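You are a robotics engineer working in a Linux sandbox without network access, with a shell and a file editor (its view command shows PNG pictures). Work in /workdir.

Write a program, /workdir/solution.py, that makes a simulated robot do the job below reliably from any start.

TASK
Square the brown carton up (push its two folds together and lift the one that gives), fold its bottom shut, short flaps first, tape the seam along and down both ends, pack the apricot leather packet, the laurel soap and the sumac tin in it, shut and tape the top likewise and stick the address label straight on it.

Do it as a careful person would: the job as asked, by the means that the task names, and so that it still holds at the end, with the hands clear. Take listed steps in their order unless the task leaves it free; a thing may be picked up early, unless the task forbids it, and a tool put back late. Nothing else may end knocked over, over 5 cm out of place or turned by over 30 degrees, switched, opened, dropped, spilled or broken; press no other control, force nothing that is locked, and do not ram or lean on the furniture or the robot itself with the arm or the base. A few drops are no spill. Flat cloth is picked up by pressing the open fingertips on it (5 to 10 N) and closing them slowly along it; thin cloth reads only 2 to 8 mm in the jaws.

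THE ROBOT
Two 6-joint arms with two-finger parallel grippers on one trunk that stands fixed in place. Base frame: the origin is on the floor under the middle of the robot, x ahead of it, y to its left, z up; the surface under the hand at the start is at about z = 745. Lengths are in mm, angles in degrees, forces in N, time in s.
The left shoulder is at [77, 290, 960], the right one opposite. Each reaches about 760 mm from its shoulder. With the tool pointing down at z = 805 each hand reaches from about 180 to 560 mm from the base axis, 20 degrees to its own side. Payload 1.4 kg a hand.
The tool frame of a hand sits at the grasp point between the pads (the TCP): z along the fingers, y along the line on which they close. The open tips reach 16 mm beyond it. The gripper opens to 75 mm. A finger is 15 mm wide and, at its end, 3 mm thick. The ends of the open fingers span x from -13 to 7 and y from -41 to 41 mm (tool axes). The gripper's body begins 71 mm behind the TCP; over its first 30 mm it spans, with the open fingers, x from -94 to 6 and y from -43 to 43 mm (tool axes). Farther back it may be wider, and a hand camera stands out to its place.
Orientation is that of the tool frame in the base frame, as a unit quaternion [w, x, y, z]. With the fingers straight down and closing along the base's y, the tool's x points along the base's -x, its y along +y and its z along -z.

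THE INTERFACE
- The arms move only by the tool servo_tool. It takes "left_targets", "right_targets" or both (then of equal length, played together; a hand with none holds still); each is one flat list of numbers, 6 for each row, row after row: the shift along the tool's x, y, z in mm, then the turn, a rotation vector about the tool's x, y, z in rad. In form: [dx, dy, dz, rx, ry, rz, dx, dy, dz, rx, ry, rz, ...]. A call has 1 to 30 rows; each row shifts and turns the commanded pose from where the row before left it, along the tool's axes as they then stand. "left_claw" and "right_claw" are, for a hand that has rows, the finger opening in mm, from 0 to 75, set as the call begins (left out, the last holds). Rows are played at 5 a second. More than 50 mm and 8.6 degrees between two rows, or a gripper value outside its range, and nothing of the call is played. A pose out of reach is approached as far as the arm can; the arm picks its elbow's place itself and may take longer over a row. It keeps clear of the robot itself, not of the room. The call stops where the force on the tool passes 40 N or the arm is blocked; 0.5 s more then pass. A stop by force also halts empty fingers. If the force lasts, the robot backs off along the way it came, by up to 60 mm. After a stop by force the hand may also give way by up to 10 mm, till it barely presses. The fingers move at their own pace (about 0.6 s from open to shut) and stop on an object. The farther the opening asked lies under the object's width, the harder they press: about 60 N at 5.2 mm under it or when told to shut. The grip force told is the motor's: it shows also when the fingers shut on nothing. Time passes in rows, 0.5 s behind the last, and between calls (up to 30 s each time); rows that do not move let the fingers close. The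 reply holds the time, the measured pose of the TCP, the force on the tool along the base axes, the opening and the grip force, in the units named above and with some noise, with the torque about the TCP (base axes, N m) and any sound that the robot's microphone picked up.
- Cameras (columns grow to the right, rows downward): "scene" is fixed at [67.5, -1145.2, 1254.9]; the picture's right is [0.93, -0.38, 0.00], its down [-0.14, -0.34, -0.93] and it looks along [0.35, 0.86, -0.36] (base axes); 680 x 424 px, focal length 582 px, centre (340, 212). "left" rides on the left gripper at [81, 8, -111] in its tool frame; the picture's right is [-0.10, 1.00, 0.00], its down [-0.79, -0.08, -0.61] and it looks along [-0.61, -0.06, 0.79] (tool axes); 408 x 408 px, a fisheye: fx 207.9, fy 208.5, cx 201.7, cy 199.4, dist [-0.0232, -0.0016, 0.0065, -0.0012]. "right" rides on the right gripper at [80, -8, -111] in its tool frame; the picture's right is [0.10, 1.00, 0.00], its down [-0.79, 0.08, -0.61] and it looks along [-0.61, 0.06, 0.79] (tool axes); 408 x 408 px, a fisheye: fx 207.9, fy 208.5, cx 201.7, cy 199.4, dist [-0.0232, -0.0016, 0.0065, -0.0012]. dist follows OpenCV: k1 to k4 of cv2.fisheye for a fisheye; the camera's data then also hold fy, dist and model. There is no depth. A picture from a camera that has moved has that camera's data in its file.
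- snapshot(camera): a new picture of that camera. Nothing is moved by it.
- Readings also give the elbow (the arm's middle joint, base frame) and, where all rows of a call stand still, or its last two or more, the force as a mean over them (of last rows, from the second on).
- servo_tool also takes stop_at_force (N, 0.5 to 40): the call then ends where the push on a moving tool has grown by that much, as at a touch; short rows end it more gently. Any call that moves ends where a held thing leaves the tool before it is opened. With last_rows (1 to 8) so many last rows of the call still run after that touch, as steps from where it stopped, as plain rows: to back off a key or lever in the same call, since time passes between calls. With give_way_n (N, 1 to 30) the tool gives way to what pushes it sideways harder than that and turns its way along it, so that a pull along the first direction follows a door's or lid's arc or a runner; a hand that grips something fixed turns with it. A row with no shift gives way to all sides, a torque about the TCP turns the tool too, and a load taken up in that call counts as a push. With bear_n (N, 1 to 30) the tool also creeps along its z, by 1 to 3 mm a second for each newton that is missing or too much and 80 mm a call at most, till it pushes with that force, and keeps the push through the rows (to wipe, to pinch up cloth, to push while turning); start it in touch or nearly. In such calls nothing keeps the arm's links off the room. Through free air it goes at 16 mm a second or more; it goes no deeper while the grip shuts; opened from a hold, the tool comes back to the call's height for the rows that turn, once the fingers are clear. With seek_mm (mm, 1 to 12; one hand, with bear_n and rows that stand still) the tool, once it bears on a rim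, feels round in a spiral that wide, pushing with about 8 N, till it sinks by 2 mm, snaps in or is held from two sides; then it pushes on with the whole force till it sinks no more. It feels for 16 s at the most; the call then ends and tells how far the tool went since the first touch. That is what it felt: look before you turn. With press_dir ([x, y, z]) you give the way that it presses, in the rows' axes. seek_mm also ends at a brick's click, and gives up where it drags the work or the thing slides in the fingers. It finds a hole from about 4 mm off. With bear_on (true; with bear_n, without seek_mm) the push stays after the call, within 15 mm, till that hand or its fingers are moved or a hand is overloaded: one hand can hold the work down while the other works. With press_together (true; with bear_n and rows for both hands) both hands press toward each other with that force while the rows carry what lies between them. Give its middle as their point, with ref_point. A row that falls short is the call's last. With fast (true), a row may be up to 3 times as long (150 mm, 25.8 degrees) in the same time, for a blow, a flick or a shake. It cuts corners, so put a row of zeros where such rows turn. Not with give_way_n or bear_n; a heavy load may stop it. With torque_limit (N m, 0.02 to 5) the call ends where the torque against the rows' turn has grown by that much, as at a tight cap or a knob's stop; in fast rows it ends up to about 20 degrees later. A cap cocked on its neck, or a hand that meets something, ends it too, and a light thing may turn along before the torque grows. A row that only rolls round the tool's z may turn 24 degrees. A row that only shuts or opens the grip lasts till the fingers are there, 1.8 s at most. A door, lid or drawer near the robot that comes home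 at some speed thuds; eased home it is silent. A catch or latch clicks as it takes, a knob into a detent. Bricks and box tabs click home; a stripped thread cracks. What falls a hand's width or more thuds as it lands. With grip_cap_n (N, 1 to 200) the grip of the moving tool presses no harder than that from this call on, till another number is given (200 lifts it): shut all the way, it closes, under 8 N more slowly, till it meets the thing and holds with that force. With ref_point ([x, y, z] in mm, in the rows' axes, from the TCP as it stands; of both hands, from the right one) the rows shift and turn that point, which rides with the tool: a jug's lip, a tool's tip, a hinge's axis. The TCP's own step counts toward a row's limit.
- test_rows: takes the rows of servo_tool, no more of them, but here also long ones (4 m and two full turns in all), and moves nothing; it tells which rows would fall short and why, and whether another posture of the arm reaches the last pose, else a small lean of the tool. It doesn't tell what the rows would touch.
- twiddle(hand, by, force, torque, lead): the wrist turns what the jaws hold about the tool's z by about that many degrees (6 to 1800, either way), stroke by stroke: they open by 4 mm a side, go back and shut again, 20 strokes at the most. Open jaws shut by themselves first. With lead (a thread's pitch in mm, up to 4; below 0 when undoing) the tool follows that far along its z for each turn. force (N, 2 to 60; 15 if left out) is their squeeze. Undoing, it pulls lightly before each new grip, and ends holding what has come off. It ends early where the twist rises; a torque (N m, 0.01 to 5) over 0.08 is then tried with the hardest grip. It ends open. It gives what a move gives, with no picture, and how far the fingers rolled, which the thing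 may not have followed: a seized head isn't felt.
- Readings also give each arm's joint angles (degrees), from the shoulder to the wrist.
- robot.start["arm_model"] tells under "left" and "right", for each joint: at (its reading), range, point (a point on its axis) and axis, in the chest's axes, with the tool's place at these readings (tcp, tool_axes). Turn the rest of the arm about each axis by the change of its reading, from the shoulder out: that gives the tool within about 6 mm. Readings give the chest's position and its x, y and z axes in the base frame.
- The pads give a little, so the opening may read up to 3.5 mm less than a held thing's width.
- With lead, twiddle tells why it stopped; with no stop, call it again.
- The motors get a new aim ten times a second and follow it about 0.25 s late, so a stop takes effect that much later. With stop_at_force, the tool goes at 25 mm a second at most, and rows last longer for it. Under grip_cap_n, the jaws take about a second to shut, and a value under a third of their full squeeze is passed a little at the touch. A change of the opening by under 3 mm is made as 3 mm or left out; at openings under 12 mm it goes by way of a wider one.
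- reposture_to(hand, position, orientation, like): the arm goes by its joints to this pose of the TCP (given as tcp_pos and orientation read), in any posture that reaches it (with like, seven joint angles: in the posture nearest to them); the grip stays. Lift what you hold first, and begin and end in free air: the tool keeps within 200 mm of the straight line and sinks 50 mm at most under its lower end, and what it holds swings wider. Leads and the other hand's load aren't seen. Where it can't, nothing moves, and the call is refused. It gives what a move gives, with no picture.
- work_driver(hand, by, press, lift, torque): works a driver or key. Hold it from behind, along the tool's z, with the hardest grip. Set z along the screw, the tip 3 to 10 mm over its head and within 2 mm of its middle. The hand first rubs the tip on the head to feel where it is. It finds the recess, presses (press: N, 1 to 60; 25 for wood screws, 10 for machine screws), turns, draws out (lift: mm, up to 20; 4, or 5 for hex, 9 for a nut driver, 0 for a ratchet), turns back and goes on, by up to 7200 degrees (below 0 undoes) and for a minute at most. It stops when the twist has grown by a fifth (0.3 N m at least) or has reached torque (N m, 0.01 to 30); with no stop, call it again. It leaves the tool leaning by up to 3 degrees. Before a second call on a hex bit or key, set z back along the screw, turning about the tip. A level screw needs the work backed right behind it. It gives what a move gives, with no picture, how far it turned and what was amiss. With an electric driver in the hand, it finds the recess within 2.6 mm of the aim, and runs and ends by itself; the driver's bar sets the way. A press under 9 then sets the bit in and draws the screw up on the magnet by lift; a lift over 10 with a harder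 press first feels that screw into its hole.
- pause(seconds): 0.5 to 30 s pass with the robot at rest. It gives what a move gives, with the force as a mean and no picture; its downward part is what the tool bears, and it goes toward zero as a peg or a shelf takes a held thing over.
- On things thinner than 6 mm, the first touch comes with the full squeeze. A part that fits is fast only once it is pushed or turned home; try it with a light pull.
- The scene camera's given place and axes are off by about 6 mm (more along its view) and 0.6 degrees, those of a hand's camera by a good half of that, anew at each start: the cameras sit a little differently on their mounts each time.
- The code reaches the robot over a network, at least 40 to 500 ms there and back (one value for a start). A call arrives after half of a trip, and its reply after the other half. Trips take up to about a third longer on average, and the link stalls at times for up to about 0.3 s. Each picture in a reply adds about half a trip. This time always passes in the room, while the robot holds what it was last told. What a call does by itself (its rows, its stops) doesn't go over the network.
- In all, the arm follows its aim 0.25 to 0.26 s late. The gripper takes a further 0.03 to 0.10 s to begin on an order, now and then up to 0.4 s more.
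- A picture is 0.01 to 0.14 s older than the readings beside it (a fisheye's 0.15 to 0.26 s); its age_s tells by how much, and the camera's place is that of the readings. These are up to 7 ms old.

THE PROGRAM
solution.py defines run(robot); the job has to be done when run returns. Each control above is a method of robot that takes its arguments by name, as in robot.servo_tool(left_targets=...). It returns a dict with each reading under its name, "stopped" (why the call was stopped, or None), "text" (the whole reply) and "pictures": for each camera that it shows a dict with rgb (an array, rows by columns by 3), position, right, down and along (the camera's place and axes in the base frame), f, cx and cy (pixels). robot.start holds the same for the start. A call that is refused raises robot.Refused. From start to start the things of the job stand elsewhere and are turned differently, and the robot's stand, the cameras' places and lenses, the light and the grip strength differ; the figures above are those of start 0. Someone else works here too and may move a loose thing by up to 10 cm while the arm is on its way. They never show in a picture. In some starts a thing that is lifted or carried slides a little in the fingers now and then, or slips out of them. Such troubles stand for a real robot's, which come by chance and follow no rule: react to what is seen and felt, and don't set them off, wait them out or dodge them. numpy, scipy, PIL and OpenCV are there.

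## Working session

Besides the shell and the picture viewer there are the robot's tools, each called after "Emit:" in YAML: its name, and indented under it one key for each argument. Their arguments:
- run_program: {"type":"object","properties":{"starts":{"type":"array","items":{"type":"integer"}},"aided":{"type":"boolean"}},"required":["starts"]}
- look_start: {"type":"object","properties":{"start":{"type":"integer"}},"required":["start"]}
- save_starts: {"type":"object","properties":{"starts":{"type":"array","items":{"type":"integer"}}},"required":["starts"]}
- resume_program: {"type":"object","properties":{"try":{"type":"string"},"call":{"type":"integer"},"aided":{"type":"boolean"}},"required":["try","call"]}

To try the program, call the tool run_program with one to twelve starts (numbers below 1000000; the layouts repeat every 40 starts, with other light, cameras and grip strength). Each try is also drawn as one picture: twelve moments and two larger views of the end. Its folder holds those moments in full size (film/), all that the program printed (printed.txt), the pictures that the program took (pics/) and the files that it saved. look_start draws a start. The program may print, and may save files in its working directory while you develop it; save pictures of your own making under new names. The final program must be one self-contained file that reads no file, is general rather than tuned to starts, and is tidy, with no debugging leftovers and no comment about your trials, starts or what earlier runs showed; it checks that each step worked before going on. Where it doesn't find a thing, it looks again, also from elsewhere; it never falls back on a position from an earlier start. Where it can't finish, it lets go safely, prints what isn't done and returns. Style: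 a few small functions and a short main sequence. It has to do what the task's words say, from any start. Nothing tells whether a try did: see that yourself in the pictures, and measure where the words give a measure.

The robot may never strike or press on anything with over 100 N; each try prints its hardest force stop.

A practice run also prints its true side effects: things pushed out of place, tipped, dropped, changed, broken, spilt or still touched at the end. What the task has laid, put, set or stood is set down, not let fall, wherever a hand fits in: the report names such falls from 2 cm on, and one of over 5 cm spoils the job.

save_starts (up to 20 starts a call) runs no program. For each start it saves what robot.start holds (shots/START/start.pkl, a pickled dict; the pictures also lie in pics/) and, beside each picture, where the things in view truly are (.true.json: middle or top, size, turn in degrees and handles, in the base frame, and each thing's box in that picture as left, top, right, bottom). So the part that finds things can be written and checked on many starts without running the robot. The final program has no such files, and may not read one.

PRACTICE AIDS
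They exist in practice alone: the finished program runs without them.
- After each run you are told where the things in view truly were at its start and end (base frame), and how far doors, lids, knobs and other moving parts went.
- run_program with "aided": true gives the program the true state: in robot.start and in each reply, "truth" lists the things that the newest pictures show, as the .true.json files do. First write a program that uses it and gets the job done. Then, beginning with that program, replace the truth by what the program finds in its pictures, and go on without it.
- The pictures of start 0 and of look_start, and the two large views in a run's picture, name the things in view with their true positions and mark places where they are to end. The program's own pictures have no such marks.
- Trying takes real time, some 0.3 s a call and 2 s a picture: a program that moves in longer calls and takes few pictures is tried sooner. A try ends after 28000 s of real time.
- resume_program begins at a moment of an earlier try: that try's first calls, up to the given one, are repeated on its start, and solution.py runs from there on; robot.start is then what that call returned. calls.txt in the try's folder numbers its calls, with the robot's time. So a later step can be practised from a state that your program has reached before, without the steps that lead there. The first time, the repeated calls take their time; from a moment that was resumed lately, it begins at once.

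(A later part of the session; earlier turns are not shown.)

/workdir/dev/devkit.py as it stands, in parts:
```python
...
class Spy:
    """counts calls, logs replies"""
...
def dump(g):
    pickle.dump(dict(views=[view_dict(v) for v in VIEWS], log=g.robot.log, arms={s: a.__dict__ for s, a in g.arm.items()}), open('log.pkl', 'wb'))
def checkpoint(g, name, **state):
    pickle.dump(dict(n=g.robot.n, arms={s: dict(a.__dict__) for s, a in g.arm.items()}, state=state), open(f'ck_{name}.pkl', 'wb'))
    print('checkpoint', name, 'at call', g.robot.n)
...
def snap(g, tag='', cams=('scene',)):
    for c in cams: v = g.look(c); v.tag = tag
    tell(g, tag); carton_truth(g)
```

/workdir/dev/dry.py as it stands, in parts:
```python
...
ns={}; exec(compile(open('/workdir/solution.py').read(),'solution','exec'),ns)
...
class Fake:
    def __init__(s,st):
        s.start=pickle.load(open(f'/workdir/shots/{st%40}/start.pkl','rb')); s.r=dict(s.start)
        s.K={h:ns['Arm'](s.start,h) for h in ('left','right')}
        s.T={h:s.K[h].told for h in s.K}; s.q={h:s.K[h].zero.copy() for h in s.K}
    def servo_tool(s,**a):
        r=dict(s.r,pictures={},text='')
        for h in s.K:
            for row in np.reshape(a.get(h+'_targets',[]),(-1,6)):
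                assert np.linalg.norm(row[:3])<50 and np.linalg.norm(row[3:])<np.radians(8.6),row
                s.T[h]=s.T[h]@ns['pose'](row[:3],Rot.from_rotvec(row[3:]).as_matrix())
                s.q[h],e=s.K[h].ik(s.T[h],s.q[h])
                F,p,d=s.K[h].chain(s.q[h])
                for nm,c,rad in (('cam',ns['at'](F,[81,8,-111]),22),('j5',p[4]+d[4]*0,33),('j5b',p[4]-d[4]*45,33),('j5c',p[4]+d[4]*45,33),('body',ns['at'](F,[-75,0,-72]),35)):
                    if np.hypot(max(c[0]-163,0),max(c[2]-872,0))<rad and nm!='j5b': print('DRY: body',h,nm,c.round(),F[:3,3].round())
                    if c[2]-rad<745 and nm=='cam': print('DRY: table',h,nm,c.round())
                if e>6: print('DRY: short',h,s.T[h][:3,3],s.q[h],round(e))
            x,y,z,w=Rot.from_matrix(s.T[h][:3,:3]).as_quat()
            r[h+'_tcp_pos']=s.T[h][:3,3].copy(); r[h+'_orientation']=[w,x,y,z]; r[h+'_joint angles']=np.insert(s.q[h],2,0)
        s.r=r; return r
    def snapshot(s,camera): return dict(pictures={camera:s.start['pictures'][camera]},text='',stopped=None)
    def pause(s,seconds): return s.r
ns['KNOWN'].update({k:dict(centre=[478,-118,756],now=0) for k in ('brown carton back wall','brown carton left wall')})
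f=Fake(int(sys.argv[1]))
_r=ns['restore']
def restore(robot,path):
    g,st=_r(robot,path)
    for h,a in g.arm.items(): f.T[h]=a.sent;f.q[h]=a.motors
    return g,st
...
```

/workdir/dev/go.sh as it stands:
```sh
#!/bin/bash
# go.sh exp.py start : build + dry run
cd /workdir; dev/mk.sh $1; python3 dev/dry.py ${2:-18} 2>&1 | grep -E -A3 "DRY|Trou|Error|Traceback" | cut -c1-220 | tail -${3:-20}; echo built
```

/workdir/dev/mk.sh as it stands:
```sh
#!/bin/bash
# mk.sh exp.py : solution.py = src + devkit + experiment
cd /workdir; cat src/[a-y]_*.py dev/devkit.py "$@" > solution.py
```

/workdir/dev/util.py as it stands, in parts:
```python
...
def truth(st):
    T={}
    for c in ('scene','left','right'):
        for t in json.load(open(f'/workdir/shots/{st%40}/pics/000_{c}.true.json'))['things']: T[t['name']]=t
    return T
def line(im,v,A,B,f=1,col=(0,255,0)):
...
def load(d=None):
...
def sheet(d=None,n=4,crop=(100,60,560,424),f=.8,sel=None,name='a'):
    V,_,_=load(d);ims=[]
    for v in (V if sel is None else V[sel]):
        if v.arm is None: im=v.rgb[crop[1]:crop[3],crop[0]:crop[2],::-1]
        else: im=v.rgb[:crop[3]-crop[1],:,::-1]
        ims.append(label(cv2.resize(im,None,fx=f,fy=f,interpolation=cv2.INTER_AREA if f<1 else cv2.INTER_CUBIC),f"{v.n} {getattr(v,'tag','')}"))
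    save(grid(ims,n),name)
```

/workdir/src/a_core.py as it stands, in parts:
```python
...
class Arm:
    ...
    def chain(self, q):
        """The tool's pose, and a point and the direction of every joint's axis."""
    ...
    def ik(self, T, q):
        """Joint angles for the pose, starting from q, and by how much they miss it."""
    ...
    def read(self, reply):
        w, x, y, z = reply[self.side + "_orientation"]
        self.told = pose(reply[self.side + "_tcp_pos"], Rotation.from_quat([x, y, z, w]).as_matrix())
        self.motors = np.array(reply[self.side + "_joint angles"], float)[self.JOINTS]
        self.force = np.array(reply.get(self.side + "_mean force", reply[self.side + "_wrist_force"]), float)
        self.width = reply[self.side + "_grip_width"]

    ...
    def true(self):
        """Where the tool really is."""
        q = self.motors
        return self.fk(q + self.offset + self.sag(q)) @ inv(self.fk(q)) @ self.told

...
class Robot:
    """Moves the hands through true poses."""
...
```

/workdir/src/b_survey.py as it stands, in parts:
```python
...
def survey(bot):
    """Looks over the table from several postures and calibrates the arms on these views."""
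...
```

Emit:
resume_program:
  try: "021_start18"
  call: 31
  aided: true

```text
start 18: the program ran to its end; ended at 78 s after 34 calls; force stops 0; side effects: parcel back bottom is still touched; picture: runs/022_start18/film.png
truly, at the start (base frame, mm): apricot leather packet middle [364.0, 280.0, 760.0], turned -90.0 degrees; brown carton inside top [400.0, 2.0, 823.0], turned -90.0 degrees; laurel soap middle [399.0, -300.0, 766.0], turned -88.0 degrees; sumac tin middle [499.0, -301.0, 763.0], turned -92.0 degrees; address label middle [502.0, 279.0, 825.0], turned -90.0 degrees; brown carton back bottom flap middle [356.0, -148.0, 756.0], turned to 0.0 degrees (shut 90.0, open 0.0); brown carton left bottom flap middle [360.0, 37.0, 753.0], turned to 0.0 degrees (shut 90.0, open 0.0); brown carton right bottom flap middle [360.0, -183.0, 749.0], turned to -0.0 degrees (shut 90.0, open 0.0); brown carton front bottom flap middle [356.0, 2.0, 747.0], turned to 0.0 degrees (shut 90.0, open 0.0); brown carton back wall middle [450.0, -148.0, 756.0], turned to 178.0 degrees (shut 90.0, open 0.0); brown carton left wall middle [450.0, 37.0, 753.0], turned to 2.0 degrees (shut 90.0, open 0.0); label tray middle [459.0, 279.0, 751.0], turned -90.0 degrees; brown carton left top flap middle [540.0, 37.0, 753.0], turned to 0.0 degrees (shut 90.0, open 0.0); brown carton back top flap middle [544.0, -148.0, 756.0], turned to 0.0 degrees (shut 90.0, open 0.0); brown carton right top flap middle [540.0, -183.0, 749.0], turned to -0.0 degrees (shut 90.0, open 0.0); label feeder middle [535.0, 279.0, 787.0], turned -90.0 degrees
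truly, at the end (base frame, mm): apricot leather packet middle [364.0, 280.0, 760.0], turned -90.0 degrees; brown carton inside top [405.0, 26.0, 823.0], turned -85.0 degrees; laurel soap middle [399.0, -300.0, 766.0], turned -88.0 degrees; sumac tin middle [499.0, -301.0, 763.0], turned -92.0 degrees; address label middle [502.0, 279.0, 825.0], turned -90.0 degrees; brown carton front bottom flap middle [361.0, 22.0, 747.0], turned to 0.0 degrees (shut 90.0, open 0.0); brown carton left bottom flap middle [362.0, 58.0, 753.0], turned to 0.0 degrees (shut 90.0, open 0.0); brown carton back bottom flap middle [374.0, -127.0, 756.0], turned to 0.6 degrees (shut 90.0, open 0.0); brown carton right bottom flap middle [381.0, -162.0, 749.0], turned to -0.1 degrees (shut 90.0, open 0.0); brown carton left wall middle [451.0, 66.0, 753.0], turned to 2.0 degrees (shut 90.0, open 0.0); brown carton back wall middle [468.0, -119.0, 756.0], turned to 178.0 degrees (shut 90.0, open 0.0); brown carton right wall middle [471.0, -154.0, 749.0], turned to 2.0 degrees (shut 90.0, open 0.0); tape gun tray middle [461.0, -385.0, 751.0], turned -92.0 degrees; brown carton front top flap middle [548.0, 39.0, 747.0], turned to 0.0 degrees (shut 90.0, open 0.0); brown carton right top flap middle [560.0, -146.0, 749.0], turned to -0.0 degrees (shut 90.0, open 0.0); brown carton left top flap middle [541.0, 74.0, 753.0], turned to 0.0 degrees (shut 90.0, open 0.0)
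truly, parts that move: brown carton back bottom flap turns from 90 (shut) to 0 (open) degrees: 0 at the start, 0 to 0.6 on the way, 0.6 at the end; brown carton left bottom flap turns from 90 (shut) to 0 (open) degrees: 0 at the start, 0 to 0 on the way, 0 at the end; brown carton right bottom flap turns from 90 (shut) to 0 (open) degrees: -0 at the start, -0.1 to -0 on the way, -0.1 at the end; brown carton front bottom flap turns from 90 (shut) to 0 (open) degrees: 0 at the start, 0 to 0 on the way, 0 at the end; brown carton back wall turns from 90 (shut) to 0 (open) degrees: 178 at the start, 178 to 178 on the way, 178 at the end; brown carton left wall turns from 90 (shut) to 0 (open) degrees: 2 at the start, 2 to 2 on the way, 2 at the end; brown carton left top flap turns from 90 (shut) to 0 (open) degrees: 0 at the start, 0 to 0 on the way, 0 at the end; brown carton back top flap turns from 90 (shut) to 0 (open) degrees: 0 at the start, 0 to 0 on the way, 0 at the end
36  l [328. 280. 930.] e[-2.  0. -0.] a0 F[-1. -1. -0.] w75 r [441. -55. 767.] e[-33. -13.  -3.] a8 F[-1. -0. 18.] w40
     B178 Bb0 Bt0 C[454  30 747]y-87t0 Fb0 Ft0 L2 Lb0 R2 Rb-0 Rt-0
[461.  31. 745.]
  call 37 STOP ['left hand out of reach, approached as far as the arm can: row 11 (row 11: the arm would meet the other arm; short by 4.0 mm and 1.0 degrees)']
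  call 38 STOP ["left hand out of reach, approached as far as the arm can: row 21 (row 21: the arm would meet the robot's body; short by 6.0 mm and 1.0 degrees)"]
40 down l [314. -82. 765.] e[6. 6. 7.] a3 F[-0.  5.  6.] w0 r [443. -57. 766.] e[-31. -15.  -4.] a8 F[-4. -4. 17.] w40
     B178 Bb0 Bt0 C[456  26 747]y-87t0 Fb0 Ft0 L2 Lb0 R2 Rb-0 Rt-0
checkpoint down at call 40
43 in l [333. -90. 766.] e[ 7.  4. 10.] a3 F[-0. -2.  0.] w0 r [443. -57. 766.] e[-31. -15.  -4.] a8 F[-3. -3. 17.] w40
     B178 Bb0 Bt0 C[457  26 747]y-87t0 Fb0 Ft0 L2 Lb0 R2 Rb-0 Rt-0
46 up l [345. -91. 783.] e[14.  2. 12.] a4 F[ 0. -3. -5.] w0 r [443. -57. 766.] e[-31. -15.  -4.] a8 F[-3. -4. 16.] w40
     B178 Bb0 Bt0 C[457  26 747]y-87t0 Fb0 Ft0 L2 Lb0 R2 Rb-0 Rt-0
49 up l [357. -69. 783.] e[6. 5. 2.] a2 F[-1.  0. -4.] w0 r [443. -57. 766.] e[-31. -15.  -4.] a8 F[-2. -5. 16.] w40
     B178 Bb0 Bt0 Fb0 Ft0 L2 Lb0 Lt0 R2 Rb-0 Rt-0
53 pinned l [350. -42. 761.] e[-1. -4.  3.] a2 F[-5.  5. 20.] w0 r [444. -57. 766.] e[-30. -15.  -4.] a8 F[-3. -2. 15.] w40
     B178 Bb1 Bt0 Fb0 Ft0 L2 Lb0 Lt0 R2 Rb-0 Rt-0
57  l [351. -41. 761.] e[ 0. -3.  3.] a2 F[-4.  3. 17.] w0 r [ 418. -226.  779.] e[  4. -16.   2.] a2 F[ 3. -9.  5.] w40
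checkpoint under at call 57
59 8 l [351. -41. 761.] e[ 0. -3.  3.] a2 F[-4.  3. 17.] w0 r [ 415. -195.  803.] e[-0. 14. 10.] a4 F[-5.  0. -1.] w40
     B178 Bb1 Bt0 Fb0 Ft0 L2 Lb0 R2 Rb-0 Rt-0
61 16 l [351. -41. 761.] e[ 0. -3.  3.] a2 F[-4.  3. 18.] w0 r [ 415. -190.  821.] e[ 0. 15.  8.] a4 F[-1. -0. -1.] w40
     B178 Bb1 Bt0 Fb0 Ft0 L2 Lb0 Lt0 R2 Rb-0 Rt-0
63 30 l [351. -41. 761.] e[ 0. -3.  3.] a2 F[-4.  4. 17.] w0 r [ 415. -175.  858.] e[-0. 15. 11.] a4 F[ 7. -2. -1.] w40
     B178 Bb1 Bt0 Fb0 Ft0 L2 Lb0 Lt0 R2 Rb-0 Rt-0
65 released l [351. -41. 761.] e[ 0. -3.  3.] a2 F[-3.  3. 16.] w0 r [ 416. -240.  870.] e[1. 1. 3.] a0 F[ 2. -0. -0.] w40
     B178 Bb1 Fb0 Ft0 L2 Lb0 Lt0 R2 Rb-0 Rt-0
```

```bash
cd /workdir/dev; python3 -c "from util import *; sheet(f=.7,n=4,sel=slice(2,None))"
```

```text
(no output)
```

View /workdir/v/a.png

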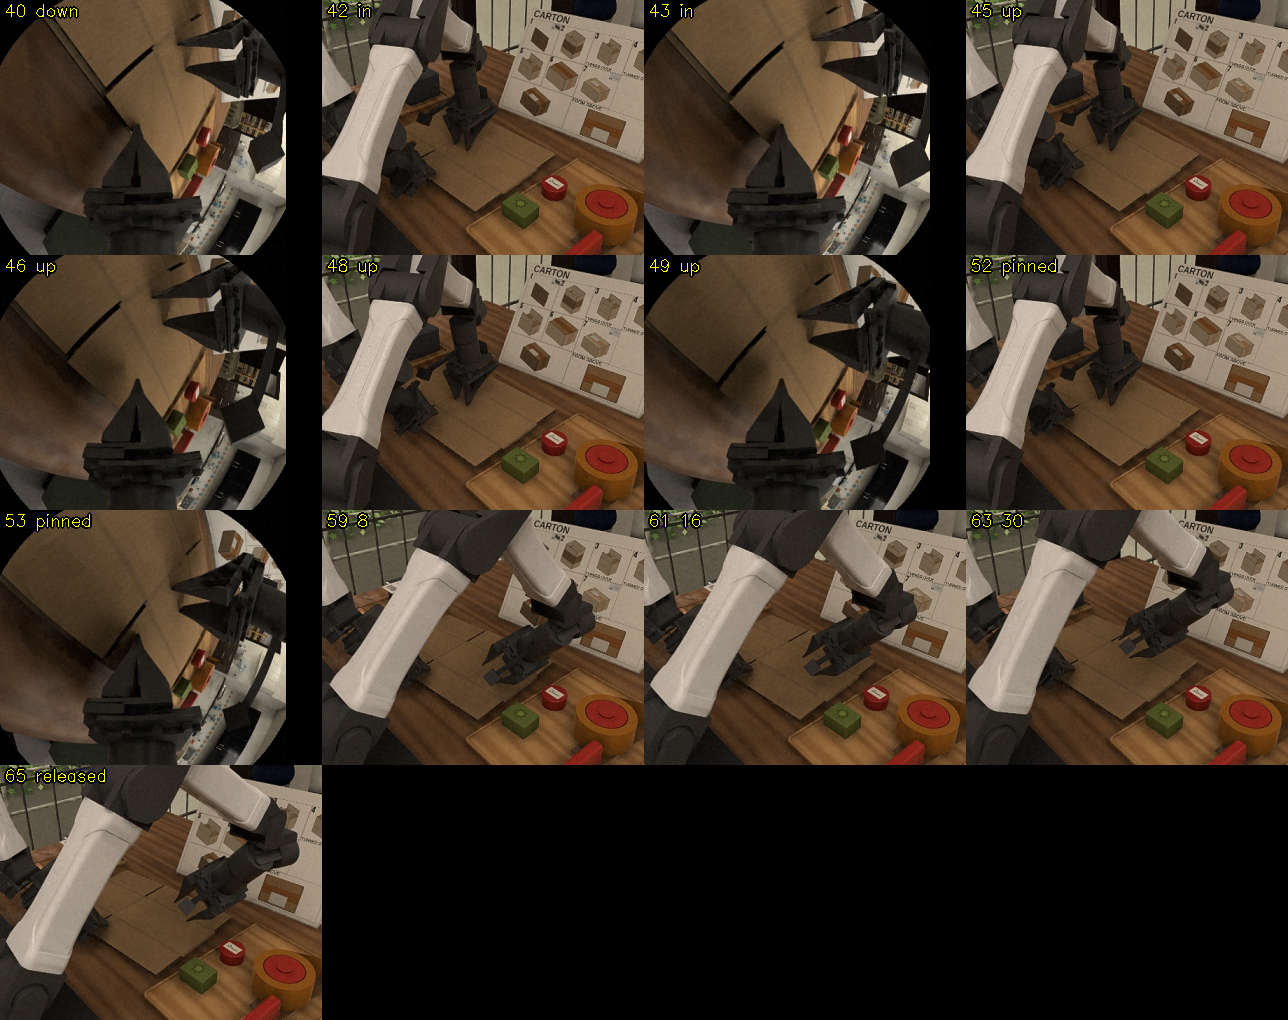

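```bash
cd /workdir/dev; python3 -c "
from util import *
for s in range(40):
    T=truth(s); c=T['brown carton inside']; y=c['yaw']; p=np.array(c.get('centre',c.get('top')))[:2]+50*np.array([-np.sin(np.radians(y)),np.cos(np.radians(y))])
    f=lambda n:(f\"{T[n]['centre'][0]:.0f},{T[n]['centre'][1]:.0f}/{T[n]['yaw']:.0f}\" if n in T else '-')
    print(s,p.astype(int),int(y),'gun',f('red tape gun'),'gt',f('tape gun tray'),'lt',f('label tray'),'lab',f('address label'),'so',f('laurel soap'),'tin',f('sumac tin'))
"
```

```text
0 [400 -17] -79 gun - gt - lt - lab 473,246/-177 so 343,-368/-74 tin 440,-346/-78
1 [450 102] -90 gun - gt 440,-291/-86 lt 416,418/69 lab 376,433/69 so 369,-213/-82 tin 468,-204/-86
2 [418 -52] -91 gun - gt - lt 395,252/-106 lab 436,240/-106 so 296,-395/-81 tin 396,-386/-85
3 [424 -13] -106 gun - gt 422,-453/-97 lt 498,273/-177 lab 500,230/-177 so 368,-363/-93 tin 467,-374/-97
4 [449 -17] -103 gun - gt - lt 448,277/-79 lab 490,286/-79 so 389,-330/-92 tin 488,-339/-96
5 [449 -47] -82 gun - gt - lt - lab 625,275/-98 so 362,-362/-88 tin 462,-364/-92
6 [375 -68] -107 gun - gt - lt - lab 591,300/-80 so 295,-411/-86 tin 395,-409/-90
7 [448 -17] -90 gun - gt - lt 341,328/172 lab 335,285/172 so 422,-321/-85 tin 522,-317/-89
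8 [396   1] -77 gun 367,-395/-157 gt 383,-437/113 lt 334,314/84 lab 291,319/84 so 475,-489/117 tin 383,-529/113
9 [528 140] -89 gun 513,-236/178 gt 510,-280/88 lt - lab 631,465/-72 so 572,-366/92 tin 472,-364/88
10 [425 -14] -93 gun - gt - lt 370,355/125 lab 335,330/125 so 427,-319/-90 tin 527,-324/-94
11 [454 122] -103 gun 495,-245/164 gt 482,-287/74 lt - lab 680,429/-94 so 522,-385/78 tin 425,-359/74
12 [503 -29] -87 gun - gt 469,-425/-86 lt 480,293/-163 lab 492,252/-163 so 398,-347/-82 tin 498,-338/-86
13 [442  -5] -108 gun - gt - lt - lab 427,278/111 so 347,-355/-84 tin 446,-349/-88
14 [496 -23] -90 gun - gt - lt 420,297/-170 lab 427,255/-170 so 360,-362/-90 tin 460,-366/-94
15 [442 -46] -96 gun - gt 444,-453/-96 lt 484,282/176 lab 481,239/176 so 388,-364/-92 tin 487,-372/-96
16 [495 -35] -102 gun - gt - lt 472,291/25 lab 454,330/25 so 419,-349/-99 tin 517,-369/-103
17 [458  -9] -114 gun - gt - lt - lab 611,296/-79 so 357,-364/-89 tin 457,-367/-93
18 [450   2] -90 gun - gt - lt 459,279/-90 lab 502,279/-90 so 399,-300/-88 tin 499,-301/-92
19 [400 -22] -67 gun - gt - lt 366,300/-5 lab 370,342/-5 so 395,-375/-85 tin 495,-371/-89
20 [440 -35] -94 gun - gt 416,-429/-89 lt 427,295/-135 lab 458,265/-135 so 349,-347/-85 tin 449,-343/-89
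21 [485 212] -115 gun 458,-159/172 gt 451,-203/82 lt - lab 547,541/102 so 504,-294/86 tin 405,-283/82
22 [472 -37] -96 gun - gt 432,-442/-99 lt 426,290/135 lab 395,260/135 so 380,-350/-95 tin 479,-363/-99
23 [444 -58] -118 gun - gt - lt 419,245/94 lab 376,242/94 so 350,-377/-94 tin 450,-388/-98
24 [504 -18] -70 gun - gt - lt 440,298/-15 lab 452,340/-15 so 344,-358/-87 tin 444,-357/-91
25 [419 -40] -80 gun - gt 409,-457/-96 lt - lab 411,290/81 so 353,-368/-92 tin 452,-376/-96
26 [450   2] -90 gun - gt - lt 514,295/-157 lab 531,255/-157 so 385,-317/-93 tin 485,-326/-97
27 [391   0] -100 gun - gt - lt 578,299/-88 lab 620,300/-88 so 374,-347/-79 tin 473,-333/-83
28 [477 -10] -85 gun - gt - lt 424,273/92 lab 381,271/92 so 372,-371/-70 tin 467,-342/-74
29 [437 -46] -104 gun - gt 486,-466/-97 lt 511,306/79 lab 469,314/79 so 431,-376/-93 tin 531,-386/-97
30 [394  -5] -79 gun - gt - lt - lab 594,292/-94 so 374,-352/-79 tin 473,-338/-83
31 [456 -12] -97 gun 430,-449/-7 gt 437,-405/-97 lt 367,300/-15 lab 379,342/-15 so 383,-315/-93 tin 482,-325/-97
32 [426   2] -85 gun - gt - lt 444,286/1 lab 443,329/1 so 389,-360/-78 tin 488,-344/-82
33 [496  82] -82 gun - gt 439,-344/-102 lt - lab 637,397/-94 so 394,-248/-98 tin 492,-268/-102
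34 [474 -13] -68 gun - gt - lt 460,304/-58 lab 497,326/-58 so 422,-377/-78 tin 521,-360/-82
35 [572 169] -116 gun 518,-227/179 gt 516,-272/89 lt - lab 545,527/-50 so 579,-356/93 tin 479,-356/89
36 [439  -4] -92 gun 447,-437/-2 gt 450,-393/-92 lt 543,303/-67 lab 582,320/-67 so 387,-308/-88 tin 487,-309/-92
37 [472 237] -88 gun 444,-117/-175 gt 446,-162/95 lt 536,537/-78 lab 578,546/-78 so 518,-239/99 tin 418,-250/95
38 [393 -47] -87 gun 489,-495/-1 gt 491,-451/-91 lt 491,308/99 lab 449,301/99 so 428,-367/-87 tin 528,-366/-91
39 [448 -39] -96 gun - gt - lt - lab 504,292/90 so 355,-367/-85 tin 455,-362/-89
```

```bash
cd /workdir; python3 - <<'E'
s=open('dev/dry.py').read()
a=s.index("    def servo_tool"); b=s.index("    def snapshot")
s=s[:a]+'''    def balls(s,h):
        F,p,d=s.K[h].chain(s.q[h]); w=s.w[h]/2
        L=[('cam',(81,8 if h=='left' else -8,-111),23),('stalk',(35,0,-118),10),('cyl',(-44,0,-130),30),('cyl',(-44,0,-100),32),('j5',(-44,0,-166),33)]
        L+=[('body',(x,y,-72),24) for x in (-18,-45,-73) for y in (-21,21)]+[('fing',(-1,k*w,10),6) for k in (-1,1)]+[('fing',(-15,k*(w+4),-22),16) for k in (-1,1)]+[('fing',(-30,k*(w+8),-48),20) for k in (-1,1)]
        B=[(n,ns['at'](F,c),r) for n,c,r in L]+[('j5m',p[4]+d[4]*10,36),('j4',p[3],38)]
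        B+=[('fore',c,34) for c in np.linspace(p[2],p[3],6)]+[('upper',c,42) for c in np.linspace(p[1],p[2],6)]
        return B
    def servo_tool(s,**a):
        r=dict(s.r,pictures={},text=''); s.n+=1; said=set()
        def say(key,*t):
            if key not in said: said.add(key); print('DRY: call',s.n,key,*t)
        for h in s.K: s.w[h]=a.get(h+'_claw',s.w[h]); r[h+'_grip_width']=s.w[h]
        rows={h:np.reshape(a[h+'_targets'],(-1,6)) for h in s.K if h+'_targets' in a}
        for i in range(len(next(iter(rows.values())))):
            for h in rows:
                row=rows[h][i]
                assert np.linalg.norm(row[:3])<50 and np.linalg.norm(row[3:])<np.radians(8.6),row
                s.T[h]=s.T[h]@ns['pose'](row[:3],Rot.from_rotvec(row[3:]).as_matrix())
                s.q[h],e=s.K[h].ik(s.T[h],s.q[h])
                if e>6: say('short '+h,s.T[h][:3,3],s.q[h],round(e))
            B={h:s.balls(h) for h in s.K}
            for h in rows:
                for n,c,rad in B[h]:
                    if n not in ('upper','fore') and np.hypot(max(c[0]-165,0),max(c[2]-885,0))<rad: say('body '+h+' '+n,c.round(),s.T[h][:3,3].round())
                    if n!='fing' and c[2]-rad<735: say('table '+h+' '+n,c.round())
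            g=min((np.linalg.norm(c-c2)-r1-r2,n,n2) for n,c,r1 in B['left'] for n2,c2,r2 in B['right'])
            if g[0]<12: say('arms '+g[1]+'-'+g[2],round(g[0]),s.T['left'][:3,3].round(),s.T['right'][:3,3].round())
        for h in s.K:
            x,y,z,w=Rot.from_matrix(s.T[h][:3,:3]).as_quat()
            r[h+'_tcp_pos']=s.T[h][:3,3].copy(); r[h+'_orientation']=[w,x,y,z]; r[h+'_joint angles']=np.insert(s.q[h],2,0)
        s.r=r; return r
'''+s[b:]
s=s.replace("s.r=dict(s.start)\n","s.r=dict(s.start); s.w=dict(left=75,right=75); s.n=0\n")
s=s.replace("f.q[h]=a.motors","f.q[h]=a.motors;f.w[h]=a.width;f.n=g.robot.n")
s=s.replace("f=Fake(int","""for c in ('scene','left','right'):
    for t in json.load(open(f'/workdir/shots/{int(sys.argv[1])%40}/pics/000_{c}.true.json'))['things']: ns['KNOWN'][t['name']]=t
f=Fake(int""")
open('dev/dry.py','w').write(s)
E
dev/go.sh dev/e9.py
cat > dev/e11.py <<'E'
def run(robot):
    g = Robot(Spy(robot))
    try:
        views, n = survey(g); print(n, *[(a.offset, a.mount) for a in g.arm.values()])
        snap(g); checkpoint(g, 'survey')
    finally: dump(g)
E
dev/go.sh dev/e11.py 14
```

```text
DRY: call 36 arms j5m-upper 10 [ 304. -128.  837.] [451. -51. 727.]
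DRY: call 37 body left j5 [ 174. -112.  909.] [ 301. -126.  794.]
DRY: call 37 body left j5m [ 185. -151.  906.] [ 299. -124.  762.]
40 down l [ 289. -116.  740.] e[ -6.   6. -15.] a3 F[0. 0. 0.] w0 r [441. -62. 720.] e[-32. -20. -50.] a8 F[-0. -0. -1.] w40
    
checkpoint down at call 40
DRY: call 38 body left j5 [ 179. -110.  870.] [ 304. -123.  753.]
DRY: call 38 body left j5m [ 191. -150.  897.] [ 304. -123.  753.]
43 in l [ 322. -114.  751.] e[ 7.  8. -4.] a2 F[0. 0. 0.] w0 r [441. -62. 720.] e[-32. -20. -50.] a8 F[-0. -0. -1.] w40
    
46 up l [ 335. -122.  788.] e[15.  1. 17.] a4 F[0. 0. 0.] w0 r [441. -62. 720.] e[-32. -20. -50.] a8 F[-0. -0. -1.] w40
--
DRY: call 41 arms fing-cam 10 [ 356. -100.  796.] [451. -51. 727.]
DRY: call 41 arms body-cam 3 [350. -73. 775.] [451. -51. 727.]
DRY: call 42 arms body-cam 6 [341. -66. 751.] [451. -51. 727.]
DRY: call 42 table left body [253. -27. 749.]
DRY: call 42 body left j4 [195.  -4. 905.] [311. -40. 701.]
53 pinned l [302. -32. 693.] e[-39.  35. -66.] a14 F[0. 0. 0.] w0 r [441. -62. 720.] e[-32. -20. -50.] a8 F[-0. -0. -1.] w40
    
57  l [302. -32. 693.] e[-39.  35. -66.] a14 F[0. 0. 0.] w0 r [ 400. -228.  777.] e[-4. 11.  0.] a2 F[-0. -0. -1.] w40
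built
built
```

```bash
cd /workdir; ls; ls dev src runs
```

```text
dev
pics
runs
shots
solution.py
src
start0
v
dev:
ba0.py
ba1.py
ba2.py
base.py
cam.py
devkit.py
dry.py
e1.py
e10.py
e11.py
e2.py
e3.py
e4.py
e5.py
e6.py
e7.py
e8.py
e9.py
fit0.py
fit1.py
go.sh
k.py
k1.py
kin.py
mk.sh
rig0.py
t1.py
t2.py
util.py

runs:
002_start1
004_start0
005_start0
005_start6
006_start0
007_start18
008_start18
009_start18
010_start18
011_start18
012_start18
013_start18
014_start18
015_start18
016_start18
017_start18
018_start18
019_start18
020_start18
021_start18
022_start18

src:
a_core.py
b_survey.py
```

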